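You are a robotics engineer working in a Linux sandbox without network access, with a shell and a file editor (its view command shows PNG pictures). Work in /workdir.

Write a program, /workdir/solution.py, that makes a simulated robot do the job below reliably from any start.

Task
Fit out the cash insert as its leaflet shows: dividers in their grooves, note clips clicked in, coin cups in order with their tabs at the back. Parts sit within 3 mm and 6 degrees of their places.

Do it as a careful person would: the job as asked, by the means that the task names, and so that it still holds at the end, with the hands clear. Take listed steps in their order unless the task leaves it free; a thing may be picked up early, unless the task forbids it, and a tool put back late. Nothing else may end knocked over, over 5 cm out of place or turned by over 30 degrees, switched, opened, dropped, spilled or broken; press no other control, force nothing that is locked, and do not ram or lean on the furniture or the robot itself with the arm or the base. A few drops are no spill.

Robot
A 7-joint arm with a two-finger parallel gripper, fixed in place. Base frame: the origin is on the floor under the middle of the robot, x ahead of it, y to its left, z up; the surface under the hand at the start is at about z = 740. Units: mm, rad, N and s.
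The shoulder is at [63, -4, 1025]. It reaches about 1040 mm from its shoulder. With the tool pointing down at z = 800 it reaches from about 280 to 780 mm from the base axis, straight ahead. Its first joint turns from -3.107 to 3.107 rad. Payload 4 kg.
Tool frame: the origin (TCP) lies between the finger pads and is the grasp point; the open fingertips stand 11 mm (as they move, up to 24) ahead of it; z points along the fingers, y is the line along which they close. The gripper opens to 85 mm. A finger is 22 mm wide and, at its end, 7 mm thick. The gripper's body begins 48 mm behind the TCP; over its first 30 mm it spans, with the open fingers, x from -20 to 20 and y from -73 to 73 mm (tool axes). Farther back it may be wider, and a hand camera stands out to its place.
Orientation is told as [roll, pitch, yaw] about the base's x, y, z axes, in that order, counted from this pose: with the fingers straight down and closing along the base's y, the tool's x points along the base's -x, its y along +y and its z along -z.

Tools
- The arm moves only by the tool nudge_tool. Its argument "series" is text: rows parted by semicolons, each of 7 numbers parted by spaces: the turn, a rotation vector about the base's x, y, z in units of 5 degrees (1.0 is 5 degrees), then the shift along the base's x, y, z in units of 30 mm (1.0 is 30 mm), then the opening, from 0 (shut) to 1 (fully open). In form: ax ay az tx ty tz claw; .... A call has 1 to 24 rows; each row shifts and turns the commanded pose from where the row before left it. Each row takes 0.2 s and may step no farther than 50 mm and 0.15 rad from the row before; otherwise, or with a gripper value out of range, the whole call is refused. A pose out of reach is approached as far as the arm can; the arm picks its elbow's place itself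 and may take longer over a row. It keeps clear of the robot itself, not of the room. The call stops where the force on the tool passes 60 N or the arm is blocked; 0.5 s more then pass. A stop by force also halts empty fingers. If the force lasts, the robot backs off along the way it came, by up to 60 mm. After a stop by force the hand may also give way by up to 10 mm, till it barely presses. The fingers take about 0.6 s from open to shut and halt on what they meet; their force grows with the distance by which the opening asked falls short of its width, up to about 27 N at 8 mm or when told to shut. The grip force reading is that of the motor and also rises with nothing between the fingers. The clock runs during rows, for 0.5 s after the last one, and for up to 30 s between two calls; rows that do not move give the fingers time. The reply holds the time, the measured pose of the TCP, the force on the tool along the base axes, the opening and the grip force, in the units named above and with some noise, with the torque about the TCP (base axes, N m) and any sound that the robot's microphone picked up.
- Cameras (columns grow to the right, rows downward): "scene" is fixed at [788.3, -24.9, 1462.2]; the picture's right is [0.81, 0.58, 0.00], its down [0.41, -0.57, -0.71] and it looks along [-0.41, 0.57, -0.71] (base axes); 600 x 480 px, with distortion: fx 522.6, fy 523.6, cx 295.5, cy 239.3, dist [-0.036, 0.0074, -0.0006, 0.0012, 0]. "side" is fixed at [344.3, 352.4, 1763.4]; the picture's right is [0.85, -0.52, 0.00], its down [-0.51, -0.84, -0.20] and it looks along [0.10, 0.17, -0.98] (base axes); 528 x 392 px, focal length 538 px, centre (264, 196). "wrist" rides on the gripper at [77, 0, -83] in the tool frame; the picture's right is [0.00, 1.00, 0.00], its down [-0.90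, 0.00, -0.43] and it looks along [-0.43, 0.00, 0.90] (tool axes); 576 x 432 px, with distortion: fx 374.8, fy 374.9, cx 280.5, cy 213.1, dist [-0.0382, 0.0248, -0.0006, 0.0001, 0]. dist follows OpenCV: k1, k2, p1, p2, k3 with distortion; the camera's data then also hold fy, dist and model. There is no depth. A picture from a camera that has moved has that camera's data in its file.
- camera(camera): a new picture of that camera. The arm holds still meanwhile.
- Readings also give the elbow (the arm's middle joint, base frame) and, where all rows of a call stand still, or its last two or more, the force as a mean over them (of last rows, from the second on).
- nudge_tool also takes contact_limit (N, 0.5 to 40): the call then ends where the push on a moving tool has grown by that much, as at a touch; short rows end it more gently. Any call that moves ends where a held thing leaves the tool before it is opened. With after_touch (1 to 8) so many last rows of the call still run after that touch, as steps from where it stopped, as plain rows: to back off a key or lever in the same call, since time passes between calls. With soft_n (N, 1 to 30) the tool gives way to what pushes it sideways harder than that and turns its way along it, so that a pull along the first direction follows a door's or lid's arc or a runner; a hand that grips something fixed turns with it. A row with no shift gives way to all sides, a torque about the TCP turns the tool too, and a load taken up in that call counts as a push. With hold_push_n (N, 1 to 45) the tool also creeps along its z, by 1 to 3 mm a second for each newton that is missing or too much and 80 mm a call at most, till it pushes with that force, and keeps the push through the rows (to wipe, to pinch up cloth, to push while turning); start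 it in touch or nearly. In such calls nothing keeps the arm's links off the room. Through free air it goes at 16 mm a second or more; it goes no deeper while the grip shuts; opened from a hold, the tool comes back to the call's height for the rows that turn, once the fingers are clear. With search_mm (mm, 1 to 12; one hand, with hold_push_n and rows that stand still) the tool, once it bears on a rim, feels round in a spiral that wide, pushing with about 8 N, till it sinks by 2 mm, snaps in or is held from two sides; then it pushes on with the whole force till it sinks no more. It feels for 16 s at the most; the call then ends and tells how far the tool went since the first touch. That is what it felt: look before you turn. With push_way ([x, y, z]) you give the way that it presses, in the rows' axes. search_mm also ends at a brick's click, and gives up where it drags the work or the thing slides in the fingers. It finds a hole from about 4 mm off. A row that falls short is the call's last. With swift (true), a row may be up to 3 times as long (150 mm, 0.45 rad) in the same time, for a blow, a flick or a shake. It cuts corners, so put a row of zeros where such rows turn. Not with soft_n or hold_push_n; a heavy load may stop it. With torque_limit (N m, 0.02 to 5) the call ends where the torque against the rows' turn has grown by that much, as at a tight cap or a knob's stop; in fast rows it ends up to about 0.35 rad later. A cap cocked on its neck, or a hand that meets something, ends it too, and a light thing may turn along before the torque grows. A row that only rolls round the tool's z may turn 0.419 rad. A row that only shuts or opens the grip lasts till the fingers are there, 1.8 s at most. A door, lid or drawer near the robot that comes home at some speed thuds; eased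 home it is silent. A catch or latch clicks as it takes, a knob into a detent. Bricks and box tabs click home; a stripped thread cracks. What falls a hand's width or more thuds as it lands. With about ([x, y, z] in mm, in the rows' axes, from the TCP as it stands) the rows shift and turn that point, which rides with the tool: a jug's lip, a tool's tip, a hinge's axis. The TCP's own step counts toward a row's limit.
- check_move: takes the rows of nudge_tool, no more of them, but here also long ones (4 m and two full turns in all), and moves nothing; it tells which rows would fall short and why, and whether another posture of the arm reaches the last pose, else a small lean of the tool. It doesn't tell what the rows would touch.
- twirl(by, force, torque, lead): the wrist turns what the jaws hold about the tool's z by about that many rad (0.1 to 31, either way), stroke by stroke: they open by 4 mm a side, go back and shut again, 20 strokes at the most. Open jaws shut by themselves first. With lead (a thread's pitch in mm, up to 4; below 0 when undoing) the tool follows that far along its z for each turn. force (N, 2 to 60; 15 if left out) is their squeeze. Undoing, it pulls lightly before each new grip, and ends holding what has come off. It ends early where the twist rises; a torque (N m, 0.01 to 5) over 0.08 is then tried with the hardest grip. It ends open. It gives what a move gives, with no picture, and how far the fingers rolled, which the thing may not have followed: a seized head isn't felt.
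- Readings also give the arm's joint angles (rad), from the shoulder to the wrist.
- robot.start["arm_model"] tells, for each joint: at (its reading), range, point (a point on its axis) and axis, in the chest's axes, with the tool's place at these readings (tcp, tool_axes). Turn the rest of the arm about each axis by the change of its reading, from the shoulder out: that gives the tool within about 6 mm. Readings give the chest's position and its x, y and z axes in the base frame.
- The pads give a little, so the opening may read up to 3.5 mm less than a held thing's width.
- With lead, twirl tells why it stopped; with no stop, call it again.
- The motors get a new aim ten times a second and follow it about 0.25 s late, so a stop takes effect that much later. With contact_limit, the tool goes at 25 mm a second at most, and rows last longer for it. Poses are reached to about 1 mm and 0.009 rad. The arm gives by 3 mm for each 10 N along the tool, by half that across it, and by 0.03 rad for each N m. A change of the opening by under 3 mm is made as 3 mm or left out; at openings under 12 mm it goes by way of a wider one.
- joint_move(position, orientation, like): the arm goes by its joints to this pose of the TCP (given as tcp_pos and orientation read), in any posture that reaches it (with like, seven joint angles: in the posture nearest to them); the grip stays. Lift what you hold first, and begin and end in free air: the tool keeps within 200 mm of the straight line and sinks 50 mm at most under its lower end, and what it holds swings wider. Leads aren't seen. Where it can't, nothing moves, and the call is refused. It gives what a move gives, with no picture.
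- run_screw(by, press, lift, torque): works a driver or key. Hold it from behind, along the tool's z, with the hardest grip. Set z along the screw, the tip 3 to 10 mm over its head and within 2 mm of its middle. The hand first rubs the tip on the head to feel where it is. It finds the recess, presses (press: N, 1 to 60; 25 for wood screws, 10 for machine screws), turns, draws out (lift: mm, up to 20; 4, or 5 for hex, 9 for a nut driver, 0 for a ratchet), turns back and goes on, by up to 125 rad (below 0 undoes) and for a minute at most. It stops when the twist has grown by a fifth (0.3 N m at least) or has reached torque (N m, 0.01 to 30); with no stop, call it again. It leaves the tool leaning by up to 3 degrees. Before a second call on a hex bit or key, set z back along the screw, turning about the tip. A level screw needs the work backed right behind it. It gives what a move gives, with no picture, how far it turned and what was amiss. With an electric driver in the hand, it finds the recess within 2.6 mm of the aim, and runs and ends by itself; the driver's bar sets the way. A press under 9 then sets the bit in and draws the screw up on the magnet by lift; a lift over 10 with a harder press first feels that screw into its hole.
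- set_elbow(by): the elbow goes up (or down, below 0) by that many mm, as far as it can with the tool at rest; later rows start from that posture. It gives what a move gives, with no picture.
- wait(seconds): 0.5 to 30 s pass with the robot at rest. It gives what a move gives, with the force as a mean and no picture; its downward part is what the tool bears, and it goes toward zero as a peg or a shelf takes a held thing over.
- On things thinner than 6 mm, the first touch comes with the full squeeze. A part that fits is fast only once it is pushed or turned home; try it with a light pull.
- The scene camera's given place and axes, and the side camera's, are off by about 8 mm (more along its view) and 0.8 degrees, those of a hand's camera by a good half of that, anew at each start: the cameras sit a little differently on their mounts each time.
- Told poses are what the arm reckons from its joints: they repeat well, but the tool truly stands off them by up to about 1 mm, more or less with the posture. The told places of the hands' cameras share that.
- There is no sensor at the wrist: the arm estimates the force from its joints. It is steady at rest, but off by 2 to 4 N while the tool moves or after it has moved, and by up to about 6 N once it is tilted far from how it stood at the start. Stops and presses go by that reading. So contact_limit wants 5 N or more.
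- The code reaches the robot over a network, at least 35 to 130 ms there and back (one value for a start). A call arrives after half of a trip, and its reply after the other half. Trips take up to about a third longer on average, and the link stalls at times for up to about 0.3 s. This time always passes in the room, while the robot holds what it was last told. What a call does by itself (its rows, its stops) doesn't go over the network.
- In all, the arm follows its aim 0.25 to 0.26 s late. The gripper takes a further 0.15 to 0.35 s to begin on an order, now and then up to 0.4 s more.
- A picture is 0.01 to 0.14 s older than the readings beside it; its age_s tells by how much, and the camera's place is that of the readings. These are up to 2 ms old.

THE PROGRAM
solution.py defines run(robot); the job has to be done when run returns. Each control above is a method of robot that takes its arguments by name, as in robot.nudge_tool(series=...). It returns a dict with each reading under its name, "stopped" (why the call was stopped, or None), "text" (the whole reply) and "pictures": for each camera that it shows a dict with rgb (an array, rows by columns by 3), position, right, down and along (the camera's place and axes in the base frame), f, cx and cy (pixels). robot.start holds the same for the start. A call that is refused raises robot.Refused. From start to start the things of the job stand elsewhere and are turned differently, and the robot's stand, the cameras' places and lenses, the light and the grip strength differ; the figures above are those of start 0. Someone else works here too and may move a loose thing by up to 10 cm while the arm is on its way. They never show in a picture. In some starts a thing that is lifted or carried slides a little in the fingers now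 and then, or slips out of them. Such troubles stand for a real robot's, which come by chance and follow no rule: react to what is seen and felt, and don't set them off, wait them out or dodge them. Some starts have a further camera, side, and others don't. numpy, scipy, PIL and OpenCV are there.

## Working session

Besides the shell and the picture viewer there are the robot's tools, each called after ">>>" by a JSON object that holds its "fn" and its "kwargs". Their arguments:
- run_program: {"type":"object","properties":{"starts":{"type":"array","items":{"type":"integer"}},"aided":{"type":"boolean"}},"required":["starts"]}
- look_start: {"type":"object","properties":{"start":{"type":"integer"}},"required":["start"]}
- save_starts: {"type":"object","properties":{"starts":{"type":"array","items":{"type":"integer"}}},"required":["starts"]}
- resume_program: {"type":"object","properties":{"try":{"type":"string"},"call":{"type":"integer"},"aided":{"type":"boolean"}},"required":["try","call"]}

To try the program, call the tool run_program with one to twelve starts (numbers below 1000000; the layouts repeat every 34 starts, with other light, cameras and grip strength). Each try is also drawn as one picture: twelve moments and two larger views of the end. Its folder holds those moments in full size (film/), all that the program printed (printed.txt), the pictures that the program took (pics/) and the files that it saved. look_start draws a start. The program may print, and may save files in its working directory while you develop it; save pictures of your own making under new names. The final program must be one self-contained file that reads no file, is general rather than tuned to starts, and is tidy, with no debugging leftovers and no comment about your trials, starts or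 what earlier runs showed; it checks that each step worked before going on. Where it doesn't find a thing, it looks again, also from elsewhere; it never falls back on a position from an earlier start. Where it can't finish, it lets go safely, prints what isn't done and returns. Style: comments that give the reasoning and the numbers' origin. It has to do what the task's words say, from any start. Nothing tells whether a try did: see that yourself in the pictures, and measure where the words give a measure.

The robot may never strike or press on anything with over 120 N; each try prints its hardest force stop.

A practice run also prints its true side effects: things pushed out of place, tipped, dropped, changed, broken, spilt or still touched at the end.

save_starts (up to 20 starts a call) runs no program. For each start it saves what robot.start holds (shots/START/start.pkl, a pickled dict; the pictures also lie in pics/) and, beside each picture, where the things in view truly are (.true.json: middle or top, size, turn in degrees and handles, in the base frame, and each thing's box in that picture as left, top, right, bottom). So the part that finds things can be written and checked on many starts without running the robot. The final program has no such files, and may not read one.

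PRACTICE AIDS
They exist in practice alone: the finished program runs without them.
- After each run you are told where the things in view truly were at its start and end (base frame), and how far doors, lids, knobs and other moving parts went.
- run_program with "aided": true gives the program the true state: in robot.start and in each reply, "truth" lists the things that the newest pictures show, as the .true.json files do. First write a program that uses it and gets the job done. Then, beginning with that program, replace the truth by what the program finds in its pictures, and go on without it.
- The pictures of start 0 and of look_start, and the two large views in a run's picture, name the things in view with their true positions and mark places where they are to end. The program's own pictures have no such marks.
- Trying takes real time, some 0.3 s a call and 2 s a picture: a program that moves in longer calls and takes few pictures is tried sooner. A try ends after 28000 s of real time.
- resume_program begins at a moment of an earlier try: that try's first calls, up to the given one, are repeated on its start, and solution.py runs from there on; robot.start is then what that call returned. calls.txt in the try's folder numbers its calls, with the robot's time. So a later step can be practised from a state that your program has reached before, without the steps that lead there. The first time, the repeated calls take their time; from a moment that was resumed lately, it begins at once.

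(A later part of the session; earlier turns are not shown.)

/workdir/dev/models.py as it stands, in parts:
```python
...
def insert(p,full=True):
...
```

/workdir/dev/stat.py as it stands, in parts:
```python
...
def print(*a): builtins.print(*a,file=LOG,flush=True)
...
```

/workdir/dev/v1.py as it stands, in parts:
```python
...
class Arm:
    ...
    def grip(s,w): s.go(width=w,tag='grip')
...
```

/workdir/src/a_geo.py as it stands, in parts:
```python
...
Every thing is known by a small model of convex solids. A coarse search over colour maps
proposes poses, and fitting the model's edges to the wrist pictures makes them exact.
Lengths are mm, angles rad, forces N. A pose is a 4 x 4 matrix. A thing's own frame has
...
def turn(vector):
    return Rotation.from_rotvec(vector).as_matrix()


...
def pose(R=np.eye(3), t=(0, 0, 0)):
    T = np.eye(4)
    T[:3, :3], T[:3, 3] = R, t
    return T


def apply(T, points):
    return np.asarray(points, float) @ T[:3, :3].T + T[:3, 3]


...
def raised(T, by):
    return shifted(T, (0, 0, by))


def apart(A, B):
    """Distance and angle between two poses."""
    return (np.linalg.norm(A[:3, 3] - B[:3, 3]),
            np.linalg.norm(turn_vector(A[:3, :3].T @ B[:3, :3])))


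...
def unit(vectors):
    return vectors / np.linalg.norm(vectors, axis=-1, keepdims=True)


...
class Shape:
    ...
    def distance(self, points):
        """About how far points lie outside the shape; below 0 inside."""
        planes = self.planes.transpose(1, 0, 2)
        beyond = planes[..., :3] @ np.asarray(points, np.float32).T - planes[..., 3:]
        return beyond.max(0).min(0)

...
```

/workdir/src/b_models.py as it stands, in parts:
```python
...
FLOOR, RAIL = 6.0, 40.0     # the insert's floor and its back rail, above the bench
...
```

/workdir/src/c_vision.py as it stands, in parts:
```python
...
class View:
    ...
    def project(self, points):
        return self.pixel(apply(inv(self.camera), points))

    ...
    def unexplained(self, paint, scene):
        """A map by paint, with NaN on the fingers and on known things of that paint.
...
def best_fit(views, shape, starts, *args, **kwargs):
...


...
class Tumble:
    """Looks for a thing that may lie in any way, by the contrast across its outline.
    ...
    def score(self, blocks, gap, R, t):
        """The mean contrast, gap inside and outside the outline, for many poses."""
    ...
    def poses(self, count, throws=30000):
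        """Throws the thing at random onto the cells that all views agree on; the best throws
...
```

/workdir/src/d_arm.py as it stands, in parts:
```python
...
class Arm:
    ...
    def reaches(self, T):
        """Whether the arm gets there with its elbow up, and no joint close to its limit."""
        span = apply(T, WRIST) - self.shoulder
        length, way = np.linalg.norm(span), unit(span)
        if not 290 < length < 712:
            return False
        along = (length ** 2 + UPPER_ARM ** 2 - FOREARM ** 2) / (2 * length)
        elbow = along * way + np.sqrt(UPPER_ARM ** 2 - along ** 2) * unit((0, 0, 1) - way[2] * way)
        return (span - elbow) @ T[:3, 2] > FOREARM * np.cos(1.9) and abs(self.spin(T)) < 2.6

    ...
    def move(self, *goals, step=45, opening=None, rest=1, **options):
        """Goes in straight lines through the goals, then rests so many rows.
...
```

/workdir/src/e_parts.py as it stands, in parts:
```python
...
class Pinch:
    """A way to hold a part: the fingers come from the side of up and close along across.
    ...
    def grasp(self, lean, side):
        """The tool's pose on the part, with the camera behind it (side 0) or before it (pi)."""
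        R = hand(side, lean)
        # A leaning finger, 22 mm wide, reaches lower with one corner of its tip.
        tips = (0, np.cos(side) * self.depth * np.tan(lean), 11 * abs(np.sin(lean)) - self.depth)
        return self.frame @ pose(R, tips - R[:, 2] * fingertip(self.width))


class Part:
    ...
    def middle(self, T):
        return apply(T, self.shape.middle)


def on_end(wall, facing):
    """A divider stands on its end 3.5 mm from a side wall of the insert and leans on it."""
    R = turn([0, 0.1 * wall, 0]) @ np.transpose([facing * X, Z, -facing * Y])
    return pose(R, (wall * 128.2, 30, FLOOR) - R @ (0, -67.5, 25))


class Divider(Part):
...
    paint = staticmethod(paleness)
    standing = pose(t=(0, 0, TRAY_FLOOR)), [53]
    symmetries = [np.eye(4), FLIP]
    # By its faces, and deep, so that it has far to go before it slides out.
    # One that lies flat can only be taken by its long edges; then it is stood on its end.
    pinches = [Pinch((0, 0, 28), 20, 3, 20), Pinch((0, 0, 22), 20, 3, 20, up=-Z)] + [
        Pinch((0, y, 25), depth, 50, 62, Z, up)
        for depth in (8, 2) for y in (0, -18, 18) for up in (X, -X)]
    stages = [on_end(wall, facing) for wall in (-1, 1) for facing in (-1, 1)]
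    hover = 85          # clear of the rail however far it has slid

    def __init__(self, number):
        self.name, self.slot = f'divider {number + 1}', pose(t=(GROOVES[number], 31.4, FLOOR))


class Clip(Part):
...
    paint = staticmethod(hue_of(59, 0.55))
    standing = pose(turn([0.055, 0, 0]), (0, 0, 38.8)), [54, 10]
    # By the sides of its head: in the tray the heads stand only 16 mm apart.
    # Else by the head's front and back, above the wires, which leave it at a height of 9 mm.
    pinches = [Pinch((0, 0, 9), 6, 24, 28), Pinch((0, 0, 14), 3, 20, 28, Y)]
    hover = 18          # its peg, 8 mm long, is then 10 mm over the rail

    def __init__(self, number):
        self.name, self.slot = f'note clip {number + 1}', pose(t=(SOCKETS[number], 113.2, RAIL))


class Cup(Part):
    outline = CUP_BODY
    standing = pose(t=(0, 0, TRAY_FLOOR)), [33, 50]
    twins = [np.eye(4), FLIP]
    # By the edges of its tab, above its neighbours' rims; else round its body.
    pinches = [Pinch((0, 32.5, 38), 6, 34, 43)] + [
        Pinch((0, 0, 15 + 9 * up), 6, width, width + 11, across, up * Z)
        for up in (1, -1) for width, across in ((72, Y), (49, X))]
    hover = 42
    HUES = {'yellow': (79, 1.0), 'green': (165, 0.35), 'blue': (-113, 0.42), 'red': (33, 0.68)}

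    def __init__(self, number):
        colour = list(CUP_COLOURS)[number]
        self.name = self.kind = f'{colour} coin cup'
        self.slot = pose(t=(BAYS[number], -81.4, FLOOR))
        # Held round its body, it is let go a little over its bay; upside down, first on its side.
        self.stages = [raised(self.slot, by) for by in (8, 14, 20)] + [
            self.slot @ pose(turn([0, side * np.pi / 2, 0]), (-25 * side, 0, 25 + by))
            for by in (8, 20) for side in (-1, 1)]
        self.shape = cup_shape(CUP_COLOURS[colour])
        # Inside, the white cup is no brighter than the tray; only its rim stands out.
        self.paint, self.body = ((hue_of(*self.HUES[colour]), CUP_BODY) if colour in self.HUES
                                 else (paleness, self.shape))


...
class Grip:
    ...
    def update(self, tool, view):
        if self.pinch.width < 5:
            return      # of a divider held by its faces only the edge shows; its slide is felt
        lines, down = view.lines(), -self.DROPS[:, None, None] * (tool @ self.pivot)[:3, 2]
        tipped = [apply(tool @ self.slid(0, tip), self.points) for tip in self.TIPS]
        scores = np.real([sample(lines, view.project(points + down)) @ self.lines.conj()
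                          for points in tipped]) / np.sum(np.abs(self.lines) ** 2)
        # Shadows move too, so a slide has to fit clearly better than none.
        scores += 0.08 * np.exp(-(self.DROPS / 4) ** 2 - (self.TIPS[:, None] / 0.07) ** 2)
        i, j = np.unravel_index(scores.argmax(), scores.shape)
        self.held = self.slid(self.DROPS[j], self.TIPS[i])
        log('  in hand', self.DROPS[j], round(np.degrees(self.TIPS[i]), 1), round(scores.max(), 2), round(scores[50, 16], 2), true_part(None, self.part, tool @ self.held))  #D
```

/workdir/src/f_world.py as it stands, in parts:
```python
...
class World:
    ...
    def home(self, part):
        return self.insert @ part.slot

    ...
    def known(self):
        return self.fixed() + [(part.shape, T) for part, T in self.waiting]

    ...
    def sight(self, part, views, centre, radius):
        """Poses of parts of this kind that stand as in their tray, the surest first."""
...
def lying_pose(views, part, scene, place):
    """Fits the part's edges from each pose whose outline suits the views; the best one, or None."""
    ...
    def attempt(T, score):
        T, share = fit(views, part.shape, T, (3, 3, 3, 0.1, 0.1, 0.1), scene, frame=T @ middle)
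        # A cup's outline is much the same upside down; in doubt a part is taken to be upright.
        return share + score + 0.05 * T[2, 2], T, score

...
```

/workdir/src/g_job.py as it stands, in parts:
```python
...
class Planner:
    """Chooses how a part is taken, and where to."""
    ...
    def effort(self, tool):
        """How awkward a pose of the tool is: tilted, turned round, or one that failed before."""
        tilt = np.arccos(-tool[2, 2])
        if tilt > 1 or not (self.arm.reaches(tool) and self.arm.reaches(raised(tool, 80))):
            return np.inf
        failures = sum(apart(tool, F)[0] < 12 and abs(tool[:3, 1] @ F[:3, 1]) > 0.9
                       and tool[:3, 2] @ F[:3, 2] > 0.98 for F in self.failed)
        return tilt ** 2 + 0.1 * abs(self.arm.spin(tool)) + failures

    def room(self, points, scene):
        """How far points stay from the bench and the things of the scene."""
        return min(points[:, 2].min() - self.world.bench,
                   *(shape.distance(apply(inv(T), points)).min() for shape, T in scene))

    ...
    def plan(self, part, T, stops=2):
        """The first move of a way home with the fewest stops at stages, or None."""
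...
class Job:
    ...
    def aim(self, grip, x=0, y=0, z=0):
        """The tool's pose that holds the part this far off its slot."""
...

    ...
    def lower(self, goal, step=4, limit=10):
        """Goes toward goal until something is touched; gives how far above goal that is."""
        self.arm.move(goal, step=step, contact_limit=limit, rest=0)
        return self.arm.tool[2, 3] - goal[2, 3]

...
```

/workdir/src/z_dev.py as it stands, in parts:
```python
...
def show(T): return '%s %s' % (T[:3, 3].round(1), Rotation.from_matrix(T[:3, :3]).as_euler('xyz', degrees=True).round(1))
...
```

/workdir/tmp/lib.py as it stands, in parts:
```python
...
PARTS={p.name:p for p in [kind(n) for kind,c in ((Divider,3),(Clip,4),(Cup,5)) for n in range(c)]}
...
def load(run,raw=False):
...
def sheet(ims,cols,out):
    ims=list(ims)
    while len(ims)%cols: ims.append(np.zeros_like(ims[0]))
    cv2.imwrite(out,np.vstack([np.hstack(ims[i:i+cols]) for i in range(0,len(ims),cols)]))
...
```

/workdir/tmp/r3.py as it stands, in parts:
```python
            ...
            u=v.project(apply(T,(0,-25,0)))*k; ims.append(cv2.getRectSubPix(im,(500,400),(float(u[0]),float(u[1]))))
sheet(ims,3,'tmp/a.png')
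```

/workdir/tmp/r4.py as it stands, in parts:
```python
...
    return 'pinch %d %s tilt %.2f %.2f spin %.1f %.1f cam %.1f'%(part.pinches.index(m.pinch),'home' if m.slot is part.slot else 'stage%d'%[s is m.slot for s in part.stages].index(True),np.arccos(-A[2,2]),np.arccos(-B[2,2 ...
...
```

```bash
        arm.move(goal, step=8, contact_limit=10, rest=0)
        if apart(arm.tool, goal)[0] < 3:
            arm.move(opening=0)
            if self.holding(move.pinch):
                # The jaws draw the part to their middle and line it up with their faces;
                # the rest of the arm's miss remains.
                miss = inv(goal) @ arm.tool
                miss = nudge(np.r_[miss[:3, 3], turn_vector(miss[:3, :3])] * (1, 0, 1, 0, 1, 0))
                return Grip(part, move, inv(move.grasp @ miss), arm.tool, arm.look())
        self.planner.failed.append(goal)
        self.let_go(move.pinch.opening)
        return None

    def let_go(self, opening):
        self.arm.move(opening=opening)
        self.arm.move(withdrawn(self.arm.tool, 30), step=10, rest=0)
        self.arm.rise(50, rest=0)

    def aim(self, grip, x=0, y=0, z=0):
        """The tool's pose that holds the part this far off its slot."""
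        return self.world.insert @ shifted(grip.slot, (x, y, z)) @ inv(grip.held)

    def carry(self, grip):
        """Lifts the part and takes it over its slot; tells if it is still held."""
        arm, goal = self.arm, self.aim(grip)
        corners = apply(grip.held, grip.part.shape.corners)
        # A part that has to be turned upright may swing down by its whole length.
        hang = (np.linalg.norm(corners, axis=1).max() if arm.tool[2, :3] @ goal[2, :3] < 0.98
                else -(corners @ goal[2, :3]).min())
        # Nothing on the way stands higher than 58 mm; the rest is room for a slide.
        height = self.world.bench + 58 + hang + 2 * grip.pinch.depth
        arm.move(withdrawn(arm.tool, 25), step=8, rest=0)
        if self.holding(grip.pinch):
            arm.rise(max(0, height - arm.tool[2, 3]), step=20, rest=0)
        if self.holding(grip.pinch):
            arm.travel(raised(goal, height - goal[2, 3]), height, step=35)
        return self.holding(grip.pinch)

    def lower(self, goal, step=4, limit=10):
        """Goes toward goal until something is touched; gives how far above goal that is."""
        self.arm.move(goal, step=step, contact_limit=limit, rest=0)
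        return self.arm.tool[2, 3] - goal[2, 3]

    def hover(self, grip):
        """Holds the part just over its slot, with a last look at both."""
        arm, world, part = self.arm, self.world, grip.part
        for look in range(4):
            view = arm.look()
            grip.update(arm.tool, view)
            # Over the rail few of the insert's edges show; in doubt the whole is looked at.
            if not world.follow_insert([view], [(part.shape, arm.tool @ grip.held)]) and look == 0:
                arm.rise(50)
                world.refind_insert()
                arm.travel(self.aim(grip, z=part.hover + 25), world.bench + 150)
            elif apart(arm.tool, self.aim(grip, z=part.hover))[0] > 12:
                self.lower(self.aim(grip, z=part.hover), step=8)
                arm.move()
            else:
                break

    def seat_divider(self, grip):
        # The grooves leave only 0.65 mm at each end, so the ends go in one by one, each with
        # the room of both. First, 2 mm clear of the rail, it is set on the ribs beside the
        # grooves, 26.3 mm over the floor: that levels it and tells how far it has slid.
        self.arm.move(self.aim(grip, 4.5, -2, grip.part.hover - 8), rest=0)
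        slide = self.lower(self.aim(grip, 4.5, -2, 26.3 - 8)) - 8
        grip.held = grip.held @ pose(t=(0, 0, -slide))
        log('  slide', round(slide, 1), true_part(None, grip.part, self.arm.tool @ grip.held))  #D
        self.arm.move(self.aim(grip, 4.5, -2, 29.5), self.aim(grip, 0, -2, 29.5), step=3, rest=0)
        for y, z in ((0.6, 29.5), (0.6, 21), (0, 19)):
            if self.lower(self.aim(grip, 0, y, z)) > 3:
                return False
        return self.lower(self.aim(grip, z=-10)) < 13.5

    def seat_clip(self, grip):
        arm = self.arm
        arm.move(self.aim(grip, z=15), rest=0)
        # The peg slides in freely but for its last 2 mm.
        if self.lower(self.aim(grip), step=2, limit=7) > 4.5:
            arm.move(rest=3, hold_push_n=18, search_mm=4, push_way=[0, 0, -1])
            log('  search', arm.now.get('the tool went since the first touch'))  #D
        if 'snap' not in arm.heard:
            # The click takes about 14 N, for which the arm and the pads give by 12 mm.
            self.lower(raised(arm.tool, -30), step=2, limit=20)
        if arm.now['wrist_force'][2] > 8:
            arm.rise(0.5 * arm.now['wrist_force'][2], step=4)
        return 'snap' in arm.heard or self.held_home(grip)

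    def seat_cup(self, grip):
        self.arm.move(self.aim(grip, z=38), rest=0)
        self.lower(self.aim(grip, z=-4))
        return self.held_home(grip)

    def held_home(self, grip):
        """A part that meets a wall tips in the fingers with hardly any force, so it is looked at."""
        grip.update(self.arm.tool, self.arm.look())
        return self.world.is_home(grip.part, self.arm.tool @ grip.held)

    def set_down(self, grip):
        """Sets the part on a stage. A divider comes down clear of its wall, then goes up to it."""
        clear = -8 * np.sign(grip.slot[0, 3]) if isinstance(grip.part, Divider) else 0
        self.arm.move(self.aim(grip, clear, z=grip.part.hover - 4), rest=0)
        self.lower(self.aim(grip, clear, z=4), step=6)
        self.lower(self.aim(grip, z=4))
        self.lower(self.aim(grip, z=-4), step=2, limit=7)
        return True

    def place(self, grip):
        """Puts the held part into its slot, or as far in as it goes."""
        arm, part = self.arm, grip.part
        seats = {Divider: self.seat_divider, Clip: self.seat_clip, Cup: self.seat_cup}
        seat = seats[type(part)] if grip.slot is part.slot else self.set_down
        for attempt in range(5):
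            if attempt:
                log('  BLOCKED', show(inv(self.world.home(part)) @ arm.tool @ grip.held))  #D
                arm.rise(self.aim(grip, z=part.hover + 8)[2, 3] - arm.tool[2, 3], step=8)
            self.hover(grip)
            if not self.holding(grip.pinch) or seat(grip):
                break

    def press(self, part, force):
        """Presses a clip's head with the shut fingertips, as a thumb would."""
        arm, home = self.arm, self.world.home(part)
        R = min((home @ part.pinches[0].grasp(0.1, side) for side in (0, np.pi)),
                key=self.planner.effort)[:3, :3]
        # The leaning tips touch with their lower edge, which goes onto the head's middle.
        edge = (-11 * np.sign(R[2, 0]), 0, fingertip(0))
        touch = pose(R, apply(home, (0, 1, part.shape.high[2])) - R @ edge)
        arm.travel(raised(touch, 30), self.world.bench + 130, opening=0)
        if self.lower(raised(touch, 6), step=8) < 3:
            self.lower(raised(touch, -30), step=2, limit=force)
        arm.rise(60, step=20)

    def secure(self, part):
        """A clip in its socket that hasn't clicked is pressed; tells if the part is still home."""
        for force in (24, 30, 36):
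            if isinstance(part, Clip) and 'snap' not in self.arm.heard:
                log('  PRESS')  #D
                self.press(part, force)
                if not self.world.inspect(part):
                    return False
        return True

    def transfer(self, part, T):
        """One try with the part at T; gives where it is afterwards, and if that is its slot."""
        grip = self.pick(part, T)
        if grip is None:
            log('MISSED')  #D
            return part.middle(T), False
        dev_drop(self, grip)  #D
        carried = self.carry(grip)
        if carried:
            self.place(grip)
        else:  #D
            log('DROPPED')  #D
        place = part.middle(self.arm.tool @ grip.held)
        self.let_go(grip.pinch.opening)
        return place, carried and grip.slot is part.slot and self.world.inspect(part)

    def install(self, part):
        """Brings a part home, taking it up again from wherever a try leaves it."""
        world, place = self.world, None
        self.arm.heard = ''
        for attempt in range(10):
            log('==' if not attempt else 'AGAIN', part.name)  #D
            # Now and then it starts afresh, lest it keep going after the wrong thing.
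            T = world.trace(part, place) if attempt % 5 else None
            if T is None:
                T = world.find(part)
            if T is None:
                return
            place, home = (part.middle(T), True) if world.is_home(part, T) else self.transfer(part, T)
            if home and self.secure(part):
                world.seated.append(part)
                return

    def work(self):
        world = self.world
        world.find_insert()
        world.survey()
        for _ in range(2):
            for part in world.parts:
                if part not in world.seated:
                    self.install(part)
            world.inspect_all()
            if len(world.seated) == len(world.parts):
                break

    def stand_down(self):
        """Sets down whatever the fingers hold, and takes the hand clear."""
        arm = self.arm
        if arm.opening == 0 and arm.width > 1.2:
            self.lower(raised(arm.tool, self.world.bench - arm.tool[2, 3]), step=8, limit=7)
            self.let_go(min(85, arm.width + 12))
        arm.rise(max(0, self.world.bench + 200 - arm.tool[2, 3]))


def run(robot):
    parts = [kind(number) for kind, count in ((Divider, 3), (Clip, 4), (Cup, 5))
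             for number in range(count)]
    job = Job(robot, parts)
    try:
        job.work()
    except (Unfinished, robot.Refused) as reason:
        print('Stopped:', reason)
        job.stand_down()
    missing = [part.name for part in parts if part not in job.world.seated]
    print('Not in place: ' + ', '.join(missing) if missing else 'The insert is fitted out.')
E
rm src/e_job.py
python3 - <<'E'
def sub(f,old,new,count=1):
    s=open(f).read(); assert s.count(old)>=1,(f,old); open(f,'w').write(s.replace(old,new) if count==0 else s.replace(old,new,count))
def cut(f,a,b,new):
    s=open(f).read(); i=s.index(a); j=s.index(b,i) if b else len(s); open(f,'w').write(s[:i]+new+s[j:])
sub('src/a_geo.py',"from collections import namedtuple\n","from collections import namedtuple\nfrom itertools import product\n")
cut('src/c_vision.py',"def best_fit(","def calibrate(",'''def surest(fits):
    return max(fits, key=lambda found: found[1], default=(None, 0))


def best_fit(views, shape, starts, *args, **kwargs):
    return surest(fit(views, shape, start, *args, **kwargs) for start in starts)


''')
sub('src/d_arm.py',"class Arm:",'''def withdrawn(tool, by):
    """The tool drawn back as steeply upward as the faces of its fingers allow."""
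    return shifted(tool, by * unit((0, 0, 1) - tool[2, 1] * tool[:3, 1]))


class Arm:''')
p='src/e_parts.py'
sub(p,"    kind, shape, body, alike = 'divider', DIVIDER, DIVIDER, 3\n","    kind, alike = 'divider', 3\n    shape = body = outline = DIVIDER\n")
sub(p,"    kind, shape, body, alike = 'clip', CLIP, CLIP, 4\n","    kind, alike = 'clip', 4\n    shape = body = outline = CLIP\n")
sub(p,"\n    outline = CUP_BODY\n","")
sub(p,"class Cup(Part):\n","class Cup(Part):\n    outline = CUP_BODY\n")
sub('mk.py',"+[sys.argv[1]]","+['e_parts','f_world','g_job']"); sub('mk.py',"sys.argv[2:]","sys.argv[1:]")
sub('tmp/lib.py',"os.environ.get('JOB','e_job')","'e_parts','f_world','g_job'")
sub('tmp/lib.py',"def save(**k): pass","def save(**k): pass\ndef note(*a,**k): pass\ndef true_part(*a): return ''\nPARTS={p.name:p for p in [kind(n) for kind,c in ((Divider,3),(Clip,4),(Cup,5)) for n in range(c)]}")
cut('src/z_dev.py',"def dev_drop(","class _Proxy",'''DROPS = 1; KINDS = 'divider clip cup'
_dropped = {}
def dev_drop(job, grip):
    global _rng
    world = job.world
    if _rng is None: _rng = np.random.default_rng(int(abs(world.insert[0, 3] * 1000)))
    part, arm = grip.part, job.arm
    if _dropped.get(part.name, 0) >= DROPS or not any(k in part.name for k in KINDS.split()): return
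    _dropped[part.name] = _dropped.get(part.name, 0) + 1
    if _rng.random() >= DROP: return
    w = grip.pinch.width
    if _rng.random() < 0.25:
        h = _rng.uniform(15, 45); arm.rise(h, step=8, rest=0); arm.rise(15, step=8, opening=w + 5); what = 'early %.0f' % h
    else:
        f = _rng.uniform(0.05, 1); T = world.home(part)
        over = raised(T, world.bench + 58 + 2 * grip.pinch.depth - part.shape.low[2] - T[2, 3]) @ inv(grip.held)
        arm.rise(over[2, 3] - arm.tool[2, 3], step=20); A = arm.tool.copy()
        n = int(max(apart(A, over)[0] / 35, apart(A, over)[1] / 0.14)) + 1; k = int(f * n)
        d = np.r_[turn_vector(over[:3, :3] @ A[:3, :3].T) / np.radians(5), (over - A)[:3, 3] / 30] / n
        rows = [np.r_[d, 0 if i < k - 1 else (w + 6) / 85] for i in range(min(n, k + 3, 22))] + [np.r_[np.zeros(6), (w + 6) / 85]] * 2
        arm.now = job.arm.robot.nudge_tool(series='; '.join(' '.join('%.4f' % v for v in r) for r in rows)); what = 'carry %.2f' % f
    arm.move(opening=w + 6, rest=2)
    log('LETFALL', what)
''')
E
python3 mk.py && cat > tmp/r4.py <<'E'
exec(open('tmp/lib.py').read())
class FR: pass
def world_of(run,rec,ins,fixed):
    r=FR(); r.start=rec[0][2]; arm=Arm(r); w=World(arm,list(PARTS.values())); w.insert=ins; w.bench=ins[2,3]; w.seated=[PARTS[n] for n in fixed]; return w
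def desc(w,part,m):
    if m is None: return 'NONE'
    A,B=m.start@m.grasp,w.insert@m.slot@m.grasp
    return 'pinch %d %s tilt %.2f %.2f spin %.1f %.1f cam %.1f'%(part.pinches.index(m.pinch),'home' if m.slot is part.slot else 'stage%d'%[s is m.slot for s in part.stages].index(True),np.arccos(-A[2,2]),np.arccos(-B[2,2]),w.arm.spin(A),w.arm.spin(B),B[2,0])
if __name__=='__main__':
  for d in sorted(glob.glob('runs/015_start*')):
    V,sv,rec=load(d[5:]); ns=sorted(V)
    for h in sv.get('fell',[]):
        if h['truth']['tilt']<4 and h['what'][0]=='e': continue
        k=ns.index(h['n']); views=[V[n] for n in ns[k-1:k+2]]; part=PARTS[h['part']]; w=world_of(d,rec,h['insert'],h['fixed']); c=np.array(h['truth']['centre'])
        log=lambda *a:None
        others=[T for T in w.sight(part,views,c,150) if np.linalg.norm(part.middle(T)-c)>15] if part.alike>1 else []
        w.waiting=[(part,T) for T in others]
        t0=time.time(); T=lying_pose(views,part,w.known(),np.r_[c[:2]+(20,-20),w.bench]); t1=time.time()
        if T is None: print(d[5:],h['n'],h['part'],'NOT FOUND'); continue
        m=Planner(w).plan(part,T)
        print(d[5:],h['n'],h['part'],h['truth']['tilt'],'d%.0f t%.0f'%(np.linalg.norm(part.middle(T)-c),np.degrees(np.arccos(T[2,2]))),'%.0f+%.1fs'%(t1-t0,time.time()-t1),desc(w,part,m),flush=True)
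E
python3 tmp/r4.py
```

```text
015_start1 37 divider 1 90 d1 t91 3+1.4s NONE
015_start1 89 divider 3 NOT FOUND
015_start1 166 note clip 3 55 d1 t57 4+0.0s NONE
015_start1 214 white coin cup 24 d20 t156 4+0.2s NONE
015_start1 239 yellow coin cup 0 d1 t0 4+0.0s pinch 0 home tilt 0.65 0.65 spin -0.5 -0.4 cam 0.6
015_start1 316 red coin cup 0 d1 t1 4+0.0s pinch 0 home tilt 0.34 0.35 spin -0.7 -0.1 cam 0.3
015_start3 35 divider 1 84 d1 t82 4+0.4s NONE
015_start3 81 divider 2 95 d1 t96 4+0.3s NONE
015_start3 236 note clip 2 90 d1 t92 4+0.0s NONE
015_start3 259 note clip 3 60 d1 t62 4+0.0s NONE
015_start3 284 note clip 4 53 d2 t53 3+0.0s pinch 0 home tilt 0.33 0.60 spin 0.2 -0.1 cam 0.6
015_start3 384 blue coin cup 0 d1 t1 5+0.0s pinch 0 home tilt 0.11 0.10 spin -0.4 -0.2 cam 0.1
015_start4 35 divider 1 115 d1 t116 3+0.4s NONE
015_start4 196 note clip 2 22 d1 t21 4+0.0s pinch 1 home tilt 0.44 0.75 spin 1.8 1.5 cam 0.7
015_start4 385 red coin cup 68 d1 t69 5+0.2s NONE
015_start8 86 divider 3 91 d1 t90 3+1.5s NONE
015_start8 132 note clip 2 23 d0 t23 4+0.0s pinch 0 home tilt 0.20 0.20 spin 0.1 -0.1 cam 0.2
015_start8 155 note clip 3 10 d1 t10 4+0.0s pinch 0 home tilt 0.28 0.10 spin 0.5 -0.0 cam 0.1
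015_start8 178 note clip 4 16 d1 t16 4+0.0s pinch 1 home tilt 0.26 0.10 spin -2.0 1.7 cam 0.1
015_start8 242 yellow coin cup 21 d1 t21 5+0.1s pinch 1 stage0 tilt 0.47 0.10 spin 1.2 1.3 cam 0.1
015_start8 265 green coin cup 21 d1 t21 4+0.0s pinch 0 home tilt 0.22 0.15 spin 0.1 -0.1 cam -0.1
015_start8 288 blue coin cup 19 d1 t19 4+0.1s pinch 1 stage0 tilt 0.19 0.15 spin 1.0 1.6 cam -0.1
015_start8 311 red coin cup 10 d0 t11 6+0.0s pinch 0 home tilt 0.17 0.10 spin -0.5 0.1 cam 0.1
```

```bash
cd /workdir && cat > tmp/r5.py <<'E'
__name__='x'; exec(open('tmp/r4.py').read())
if not os.path.exists('tmp/fell.pkl'):
  out=[]
  for d in sorted(glob.glob('runs/015_start*')):
    V,sv,rec=load(d[5:]); ns=sorted(V)
    for h in sv.get('fell',[]):
        if h['truth']['tilt']<4: continue
        k=ns.index(h['n']); views=[V[n] for n in ns[k-1:k+2]]; part=PARTS[h['part']]; w=world_of(d,rec,h['insert'],h['fixed']); c=np.array(h['truth']['centre'])
        log=lambda *a:None
        others=[T for T in w.sight(part,views,c,150) if np.linalg.norm(part.middle(T)-c)>15] if part.alike>1 else []
        w.waiting=[(part,T) for T in others]
        T=lying_pose(views,part,w.known(),np.r_[c[:2]+(20,-20),w.bench]); s={k:v for k,v in rec[0][2].items() if k!='pictures'}
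        out.append((d[5:],h,T,others,s))
  pickle.dump(out,open('tmp/fell.pkl','wb'))
for run,h,T,others,s in pickle.load(open('tmp/fell.pkl','rb')):
    part=PARTS[h['part']]; w=world_of(run,[(0,0,s)],h['insert'],h['fixed']); w.waiting=[(part,F) for F in others]; P=Planner(w)
    t0=time.time(); m=P.plan(part,T); print(run,h['n'],h['part'],show(inv(w.insert)@T),desc(w,part,m),'%.1fs'%(time.time()-t0))
    if m is not None and 'all' not in sys.argv: continue
    for r,pinch in enumerate(part.pinches):
        rows=[]
        for lean,side,start in product(P.LEANS,(0,np.pi),T@part.symmetries):
            G=pinch.grasp(lean,side); pts=apply(G,pinch.hand)
            if -(start@G)[2,2]<np.cos(1): continue
            goals=[w.insert@x for x in [part.slot]+part.stages if -(w.insert@x@G)[2,2]>np.cos(1)]
            if not goals: continue
            g2=[g for g in goals if P.effort(g@G)<9]
            rows.append((P.effort(start@G)<9,len(g2)>0,part.shape.distance(pts).min(),P.room(apply(start,pts),w.known()),max([P.room(apply(g,pts),w.known()) for g in g2],default=-99),lean))
        if rows:
            R=np.array(rows,float); ok=R[(R[:,0]>0)&(R[:,1]>0)]
            print('    pinch',r,'tilt ok',len(R),'reach',R[:,0].sum(),R[:,1].sum(),len(ok),'best own/start/goal/lean',ok[ok[:,2:5].min(1).argmax(),2:] if len(ok) else '')
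E
python3 tmp/r5.py
```

```text
015_start1 37 divider 1 [117.8  38.   26. ] [ 91.9 -74.3 -97.2] NONE 1.5s
    pinch 2 tilt ok 20 reach 3.0 20.0 3 best own/start/goal/lean [ 2.   -0.83 21.16 -0.5 ]
    pinch 3 tilt ok 10 reach 5.0 10.0 5 best own/start/goal/lean [ 2.   -0.03 15.3   0.5 ]
    pinch 4 tilt ok 20 reach 5.0 20.0 5 best own/start/goal/lean [ 2.   -0.44  5.64 -0.5 ]
    pinch 5 tilt ok 10 reach 5.0 10.0 5 best own/start/goal/lean [ 2.   -0.47  5.64  0.5 ]
    pinch 6 tilt ok 20 reach 2.0 20.0 2 best own/start/goal/lean [ 2.   -1.5  39.03 -0.55]
    pinch 7 tilt ok 10 reach 5.0 10.0 5 best own/start/goal/lean [ 2.   -0.69 32.92  0.6 ]
    pinch 8 tilt ok 20 reach 3.0 20.0 3 best own/start/goal/lean [ 2.   -0.   25.02 -0.5 ]
    pinch 9 tilt ok 10 reach 5.0 10.0 5 best own/start/goal/lean [ 2.    1.4  16.06  0.5 ]
    pinch 10 tilt ok 20 reach 4.0 20.0 4 best own/start/goal/lean [ 2.    0.69 10.51 -0.5 ]
    pinch 11 tilt ok 10 reach 5.0 10.0 5 best own/start/goal/lean [ 2.    0.49 10.51  0.5 ]
    pinch 12 tilt ok 20 reach 2.0 20.0 2 best own/start/goal/lean [ 2.   -0.69 43.29 -0.55]
    pinch 13 tilt ok 10 reach 5.0 10.0 5 best own/start/goal/lean [ 2.   -0.02 26.27  0.5 ]
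015_start1 166 note clip 3 [167.3  29.9  12.2] [-17.7  55.1  -3.9] NONE 0.0s
    pinch 0 tilt ok 22 reach 11.0 11.0 11 best own/start/goal/lean [ 2.6  -0.31  5.82  0.35]
    pinch 1 tilt ok 36 reach 34.0 6.0 4 best own/start/goal/lean [ 2.2   0.09 13.94  0.2 ]
015_start1 214 white coin cup [-160.5  -67.3   37.2] [179.8  23.7   0.9] NONE 0.2s
    pinch 3 tilt ok 16 reach 16.0 8.0 8 best own/start/goal/lean [3.09 7.46 0.07 0.95]
015_start3 35 divider 1 [264.6  18.   16.2] [  -2.5   82.3 -173.8] NONE 0.4s
    pinch 2 tilt ok 20 reach 0.0 20.0 0 best own/start/goal/lean 
    pinch 3 tilt ok 20 reach 10.0 20.0 10 best own/start/goal/lean [ 2.   -1.02 19.26  0.95]
    pinch 4 tilt ok 20 reach 0.0 20.0 0 best own/start/goal/lean 
    pinch 5 tilt ok 20 reach 10.0 20.0 10 best own/start/goal/lean [ 2.   -1.    5.64  0.5 ]
    pinch 6 tilt ok 20 reach 0.0 20.0 0 best own/start/goal/lean 
    pinch 7 tilt ok 20 reach 10.0 20.0 10 best own/start/goal/lean [ 2.   -0.92 37.68  0.9 ]
    pinch 8 tilt ok 20 reach 0.0 20.0 0 best own/start/goal/lean 
    pinch 9 tilt ok 20 reach 10.0 20.0 10 best own/start/goal/lean [ 2.   -0.45 28.2   0.95]
    pinch 10 tilt ok 20 reach 0.0 20.0 0 best own/start/goal/lean 
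    pinch 11 tilt ok 20 reach 10.0 20.0 10 best own/start/goal/lean [ 2.   -0.36 13.71  0.95]
    pinch 12 tilt ok 20 reach 0.0 20.0 0 best own/start/goal/lean 
    pinch 13 tilt ok 20 reach 10.0 20.0 10 best own/start/goal/lean [ 2.   -0.53 46.11  0.95]
015_start3 81 divider 2 [224.3  36.8  23. ] [176.7 -83.9  12.9] NONE 0.4s
    pinch 2 tilt ok 20 reach 10.0 20.0 10 best own/start/goal/lean [ 2.   -0.83 15.3   0.5 ]
    pinch 3 tilt ok 20 reach 0.0 20.0 0 best own/start/goal/lean 
    pinch 4 tilt ok 20 reach 10.0 20.0 10 best own/start/goal/lean [ 2.   -0.78  6.72  0.9 ]
    pinch 5 tilt ok 20 reach 0.0 20.0 0 best own/start/goal/lean 
    pinch 6 tilt ok 20 reach 10.0 20.0 10 best own/start/goal/lean [ 2.   -0.54 24.6   0.5 ]
    pinch 7 tilt ok 20 reach 0.0 20.0 0 best own/start/goal/lean 
    pinch 8 tilt ok 20 reach 10.0 20.0 10 best own/start/goal/lean [ 2.   -0.14 16.06  0.5 ]
    pinch 9 tilt ok 20 reach 0.0 20.0 0 best own/start/goal/lean 
    pinch 10 tilt ok 20 reach 10.0 20.0 10 best own/start/goal/lean [ 2.   -0.43 10.51  0.5 ]
    pinch 11 tilt ok 20 reach 0.0 20.0 0 best own/start/goal/lean 
    pinch 12 tilt ok 20 reach 10.0 20.0 10 best own/start/goal/lean [ 2.    0.15 26.27  0.5 ]
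    pinch 13 tilt ok 20 reach 0.0 20.0 0 best own/start/goal/lean 
015_start3 236 note clip 2 [ 142.6 -144.5   11.7] [ 162.7   88.4 -146.1] NONE 0.0s
    pinch 1 tilt ok 16 reach 6.0 0.0 0 best own/start/goal/lean 
015_start3 259 note clip 3 [208.3 -57.9  16.3] [-12.4 -61.3 -38.8] NONE 0.0s
    pinch 1 tilt ok 36 reach 14.0 0.0 0 best own/start/goal/lean 
015_start3 284 note clip 4 [298.5 -45.4  13.4] [-53.   -1.   -2.8] pinch 0 home tilt 0.33 0.60 spin 0.2 -0.1 cam 0.6 0.0s
015_start4 35 divider 1 [187.6  82.7  23.9] [-175.1   64.2    8.7] NONE 0.4s
    pinch 2 tilt ok 20 reach 0.0 20.0 0 best own/start/goal/lean 
    pinch 3 tilt ok 16 reach 8.0 16.0 8 best own/start/goal/lean [ 2.   -7.92 15.3   0.5 ]
    pinch 4 tilt ok 20 reach 0.0 20.0 0 best own/start/goal/lean 
    pinch 5 tilt ok 16 reach 8.0 16.0 8 best own/start/goal/lean [ 2.   -7.25  5.64  0.5 ]
    pinch 6 tilt ok 20 reach 0.0 20.0 0 best own/start/goal/lean 
    pinch 7 tilt ok 16 reach 8.0 16.0 8 best own/start/goal/lean [ 2.   -8.59 24.6   0.5 ]
    pinch 8 tilt ok 20 reach 0.0 20.0 0 best own/start/goal/lean 
    pinch 9 tilt ok 16 reach 8.0 16.0 8 best own/start/goal/lean [ 2.   -2.76 24.6   0.6 ]
    pinch 10 tilt ok 20 reach 0.0 20.0 0 best own/start/goal/lean 
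    pinch 11 tilt ok 16 reach 8.0 16.0 8 best own/start/goal/lean [ 2.   -4.46 10.75  0.55]
    pinch 12 tilt ok 20 reach 0.0 20.0 0 best own/start/goal/lean 
    pinch 13 tilt ok 16 reach 8.0 16.0 8 best own/start/goal/lean [ 2.   -3.31 26.27  0.5 ]
015_start4 196 note clip 2 [155.6  50.7  20. ] [ -8.9 -18.7   4.9] pinch 1 home tilt 0.44 0.75 spin 1.8 1.5 cam 0.7 0.0s
015_start4 385 red coin cup [-114.1    7.    40.4] [-68.3   0.5 -38.3] NONE 0.2s
    pinch 0 tilt ok 32 reach 10.0 10.0 0 best own/start/goal/lean 
    pinch 2 tilt ok 32 reach 14.0 8.0 0 best own/start/goal/lean 
015_start8 86 divider 3 [95.6 37.5 24.4] [ 92.  -74.8 -89.7] NONE 1.7s
    pinch 2 tilt ok 20 reach 7.0 20.0 7 best own/start/goal/lean [ 2.   13.08 21.16 -0.5 ]
    pinch 3 tilt ok 10 reach 1.0 10.0 1 best own/start/goal/lean [ 2.    4.82 15.3   0.5 ]
    pinch 4 tilt ok 20 reach 8.0 20.0 8 best own/start/goal/lean [ 2.    9.15  5.64 -0.5 ]
    pinch 5 tilt ok 10 reach 3.0 10.0 3 best own/start/goal/lean [2.   6.42 5.64 0.5 ]
    pinch 6 tilt ok 20 reach 6.0 20.0 6 best own/start/goal/lean [ 2.   17.79 39.07 -0.5 ]
    pinch 7 tilt ok 10 reach 0.0 10.0 0 best own/start/goal/lean 
    pinch 8 tilt ok 20 reach 7.0 20.0 7 best own/start/goal/lean [ 2.   19.68 25.02 -0.5 ]
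    pinch 9 tilt ok 10 reach 1.0 10.0 1 best own/start/goal/lean [ 2.    5.71 16.06  0.5 ]
    pinch 10 tilt ok 20 reach 8.0 20.0 8 best own/start/goal/lean [ 2.   15.02 10.51 -0.5 ]
    pinch 11 tilt ok 10 reach 3.0 10.0 3 best own/start/goal/lean [ 2.   10.06 10.51  0.5 ]
    pinch 12 tilt ok 20 reach 6.0 20.0 6 best own/start/goal/lean [ 2.   21.7  42.93 -0.5 ]
    pinch 13 tilt ok 10 reach 0.0 10.0 0 best own/start/goal/lean 
015_start8 132 note clip 2 [105.2  72.7  15.9] [-22.6  -2.2   0.2] pinch 0 home tilt 0.20 0.20 spin 0.1 -0.1 cam 0.2 0.0s
015_start8 155 note clip 3 [316.6   7.2  48.5] [10.4  0.9  0.4] pinch 0 home tilt 0.28 0.10 spin 0.5 -0.0 cam 0.1 0.0s
015_start8 178 note clip 4 [222.1  49.5  14.9] [-15.   -5.2 136.8] pinch 1 home tilt 0.26 0.10 spin -2.0 1.7 cam 0.1 0.0s
015_start8 242 yellow coin cup [-175.3   50.2    7.6] [ 0.  21.3 -3. ] pinch 1 stage0 tilt 0.47 0.10 spin 1.2 1.3 cam 0.1 0.1s
015_start8 265 green coin cup [-42.8 -64.7  23.9] [19.7 -6.2 15.6] pinch 0 home tilt 0.22 0.15 spin 0.1 -0.1 cam -0.1 0.0s
015_start8 288 blue coin cup [-178.   -63.7    6.2] [-0.9 19.2 -3.8] pinch 1 stage0 tilt 0.19 0.15 spin 1.0 1.6 cam -0.1 0.1s
015_start8 311 red coin cup [-86.6 -23.1  57. ] [ -5.1 -10.  -12.8] pinch 0 home tilt 0.17 0.10 spin -0.5 0.1 cam 0.1 0.0s
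```

```bash
cd /workdir && cat > tmp/r6.py <<'E'
__name__='x'; exec(open('tmp/r4.py').read())
seen=set()
for run,h,T,others,s in pickle.load(open('tmp/fell.pkl','rb')):
    if run in seen: continue
    seen.add(run)
    part=PARTS['divider 1']; w=world_of(run,[(0,0,s)],h['insert'],[]); P=Planner(w); print(run,show(w.insert))
    for S in part.stages:
        T=w.insert@S; print('  ',show(S),desc(w,part,P.plan(part,T,0)))
        pinch=part.pinches[0]; rows=[]
        for lean,side,start in product(P.LEANS,(0,np.pi),T@part.symmetries):
            G=pinch.grasp(lean,side); pts=apply(G,pinch.hand); g=w.home(part)
            if -(start@G)[2,2]<np.cos(1) or P.effort(start@G)>9: continue
            rows.append((lean,side,P.effort(start@G),P.effort(g@G),part.shape.distance(pts).min(),P.room(apply(start,pts),w.known()),P.room(apply(g,pts),w.known())))
        if run.endswith('t1') and rows: print(np.array([r for r in rows if abs(abs(r[0])-.7)<.01]))
E
python3 tmp/r6.py
```

```text
015_start1 [305.5 511.  740. ] [ -0.   -0.  -41.8]
   [-134.9    5.    73.2] [ 90.    5.7 180. ] NONE
   [-134.9   55.    73.2] [90.  -5.7  0. ] NONE
[[-0.7   0.    0.81   inf  2.09  8.66 10.15]
 [-0.7   3.14  0.81   inf  2.09  8.66 10.29]]
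   [134.9   5.   73.2] [ 90.   -5.7 180. ] NONE
   [134.9  55.   73.2] [90.   5.7  0. ] NONE
[[-0.7   0.    0.77   inf  2.09  8.66 10.15]
 [-0.7   3.14  0.77   inf  2.09  8.66 10.29]]
015_start3 [389.4 537.8 740.1] [ -0.   -0.  -45.6]
   [-134.9    5.    73.2] [ 90.    5.7 180. ] NONE
   [-134.9   55.    73.2] [90.  -5.7  0. ] NONE
   [134.9   5.   73.2] [ 90.   -5.7 180. ] NONE
   [134.9  55.   73.2] [90.   5.7  0. ] NONE
015_start4 [414.9 403.8 739.8] [ -0.  -0. -46.]
   [-134.9    5.    73.2] [ 90.    5.7 180. ] NONE
   [-134.9   55.    73.2] [90.  -5.7  0. ] NONE
   [134.9   5.   73.2] [ 90.   -5.7 180. ] NONE
   [134.9  55.   73.2] [90.   5.7  0. ] NONE
015_start8 [364.1 374.6 739.9] [ -0.1   0.1 -43.6]
   [-134.9    5.    73.2] [ 90.    5.7 180. ] NONE
   [-134.9   55.    73.2] [90.  -5.7  0. ] NONE
   [134.9   5.   73.2] [ 90.   -5.7 180. ] NONE
   [134.9  55.   73.2] [90.   5.7  0. ] NONE
```

```bash
cd /workdir && cat > tmp/ed.py <<'E'
def sub(f,old,new,count=1):
    s=open(f).read(); assert s.count(old)>=1,(f,old); open(f,'w').write(s.replace(old,new) if count==0 else s.replace(old,new,count))
def cut(f,a,b,new):
    s=open(f).read(); i=s.index(a); j=s.index(b,i) if b else len(s); open(f,'w').write(s[:i]+new+s[j:])
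A,B,C,D,P,W,J,DEV=['src/%s.py'%n for n in 'a_geo b_models c_vision d_arm e_parts f_world g_job z_dev'.split()]
E
python3 - <<'E'
exec(open('tmp/ed.py').read())
cut(P,"def on_end(","class Divider",'''def on_end(foot, way):
    """The two poses of a divider that stands on its end and leans toward way."""
    lean = turn(0.11 * np.cross(Z, way))
    turns = [lean @ np.transpose([face, Z, np.cross(face, Z)]) for face in (way, -way)]
    return [pose(R, (*foot, FLOOR) - R @ (0, -67.5, 25)) for R in turns]


''')
sub(P,'''    stages = [on_end(wall, facing) for wall in (-1, 1) for facing in (-1, 1)]
''','''    # Its foot is then some 3.5 mm off the rail, the cross wall or a side wall.
    stages = sum([on_end((x, y), way) for y, way in ((94.5, Y), (-32.5, -Y))
                  for x in (-102, 102, -33.25, 33.25)]
                 + [on_end((128 * side, 30), side * X) for side in (-1, 1)], [])
''')
sub(P,'''    hover = 18          # its peg''','''    # It can rest on its peg and roller, across the coin bays, which are still empty.
    stages = [pose(turn([0, 0, side * np.pi / 2]) @ turn([-0.26, 0, 0]), (x - 8 * side, -81.4, FLOOR + 9))
              for side in (-1, 1) for x in (0, -53.2 * side)]
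    hover = 18          # its peg''')
cut(P,"    # By the edges of its tab","    hover = 42",'''    # By the edges of its tab, above its neighbours' rims; else by the tab's faces, or its body.
    pinches = [Pinch((0, 32.5, 38), 6, 34, 43), Pinch((0, 33.9, 40), 6, 3, 14, Y)] + [
        Pinch((0, 0, 15 + 9 * up), 6, width, width + 11, across, up * Z)
        for up in (1, -1) for width, across in ((72, Y), (49, X))]
''')
cut(P,"        # Held round its body","        self.shape = cup_shape",'''        # Held round its body, it is let go a little over its bay, either way round.
        # One that is upside down is first laid there on its side.
        lying = [pose(turn([0, side * np.pi / 2, 0]), (-25 * side, 0, 25)) for side in (-1, 1)]
        self.stages = [raised(self.slot @ T, by) for T in self.twins + lying for by in (8, 20)]
''')
sub(P,"        if self.pinch.width < 5:\n","        if self.pinch in Divider.pinches[:2]:\n")
sub(J,'''        clear = -8 * np.sign(grip.slot[0, 3]) if isinstance(grip.part, Divider) else 0
        self.arm.move(self.aim(grip, clear, z=grip.part.hover - 4), rest=0)
        self.lower(self.aim(grip, clear, z=4), step=6)
''','''        clear = -8 * unit(grip.slot[:2, 1]) if isinstance(grip.part, Divider) else (0, 0)
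        self.arm.move(self.aim(grip, *clear, grip.part.hover - 4), rest=0)
        self.lower(self.aim(grip, *clear, 4), step=6)
''')
sub(J,"if tilt > 1 or","if tilt > 1.05 or")
sub(D,"290 < length < 712","290 < length < 720")
sub(W,"0.05 * T[2, 2]","0.08 * T[2, 2]")
E
rm tmp/fell.pkl; python3 tmp/r5.py | grep -v "^    pinch" | cut -c1-170
```

```text
015_start1 37 divider 1 [117.8  38.   26. ] [ 91.9 -74.3 -97.2] pinch 10 stage1 tilt 0.28 0.91 spin -0.2 -0.4 cam 0.8 1.4s
015_start1 166 note clip 3 [167.3  29.9  12.2] [-17.7  55.1  -3.9] pinch 1 home tilt 0.70 0.30 spin -1.3 -1.8 cam 0.3 0.0sTraceback (most recent call last):
  File "/workdir/tmp/r5.py", line 17, in <module>
    t0=time.time(); m=P.plan(part,T); print(run,h['n'],h['part'],show(inv(w.insert)@T),desc(w,part,m),'%.1fs'%(time.time()-t0))
                      ~~~~~~^^^^^^^^
  File "g_job", line 50, in plan
  File "g_job", line 38, in best_move
TypeError: unsupported operand type(s) for @: 'NoneType' and 'list'
```

```bash
cd /workdir && cat > tmp/r7.py <<'E'
__name__='x'; exec(open('tmp/r4.py').read())
d='runs/015_start1'; V,sv,rec=load(d[5:]); ns=sorted(V)
h=[h for h in sv['fell'] if 'white' in h['part']][0]
k=ns.index(h['n']); views=[V[n] for n in ns[k-1:k+2]]; part=PARTS[h['part']]; w=world_of(d,rec,h['insert'],h['fixed']); c=np.array(h['truth']['centre'])
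M=pose(t=part.shape.middle); T0=pose(w.insert[:3,:3]@turn([0,-0.42,0]),c)@inv(M)
T0,sh=best_fit(views,part.shape,[T0,pose(w.insert[:3,:3]@turn([0,0.42,0]),c)@inv(M)],(3,3,3,.1,.1,.1),w.known(),frame=T0@M); print(show(inv(w.insert)@T0),sh)
tb=Tumble(views,part.paint,part.outline,w.known(),np.r_[c[:2]+(20,-20),w.bench])
for blur in (2.5,1.4,.7):
    print('true score',blur,tb.score(gaussian_filter(tb.blocks,(0,blur,blur,blur)),1.2*blur,T0[None,:3,:3],((apply(T0,part.outline.middle)-tb.corner)/2)[None]))
F=tb.poses(60); print([(round(s,2),int(apart(T@M,T0@M)[0]),int(np.degrees(apart(T,T0)[1]))) for T,s in F])
ims=[]
for v in views:
    m=v.unexplained(part.paint,w.known())[0]; im=cv2.cvtColor((np.nan_to_num(np.minimum(2.5*m,1),nan=.3)*255).astype(np.uint8),cv2.COLOR_GRAY2BGR); im=cv2.resize(im,None,fx=2,fy=2)
    for p in v.project(apply(T0,part.outline.points)): cv2.circle(im,tuple((2*p+.5).astype(int)),1,(0,0,255),-1)
    u=2*v.project(c); ims.append(cv2.getRectSubPix(im,(400,400),(float(u[0]),float(u[1]))))
sheet(ims,3,'tmp/a.png')
E
python3 tmp/r7.py
```

```text
[-174.2  -66.5    9.7] [-0.6 25.2  0.7] 0.5833918477823495
true score 2.5 [0.3]
true score 1.4 [0.24]
true score 0.7 [0.2]
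[(0.32, 9, 162), (0.3, 11, 39), (0.29, 16, 165), (0.29, 10, 18), (0.29, 10, 166), (0.29, 11, 179), (0.28, 4, 153), (0.27, 20, 141), (0.27, 8, 19), (0.27, 14, 160), (0.27, 19, 173), (0.27, 12, 179), (0.26, 25, 174), (0.26, 3, 61), (0.26, 6, 168), (0.26, 9, 172), (0.26, 10, 28), (0.26, 17, 33), (0.26, 9, 167), (0.25, 5, 37), (0.25, 11, 94), (0.25, 16, 179), (0.25, 4, 178), (0.25, 6, 177), (0.25, 10, 171), (0.24, 18, 22), (0.24, 26, 174), (0.24, 10, 159), (0.24, 8, 23), (0.23, 4, 159), (0.23, 17, 171), (0.23, 27, 145), (0.23, 6, 39), (0.23, 3, 172), (0.22, 5, 57), (0.22, 12, 175), (0.22, 9, 141), (0.22, 11, 179), (0.22, 16, 137), (0.21, 14, 170), (0.21, 23, 121), (0.21, 8, 175), (0.21, 29, 141), (0.21, 14, 76), (0.21, 26, 153), (0.21, 11, 159), (0.21, 16, 165)]
```

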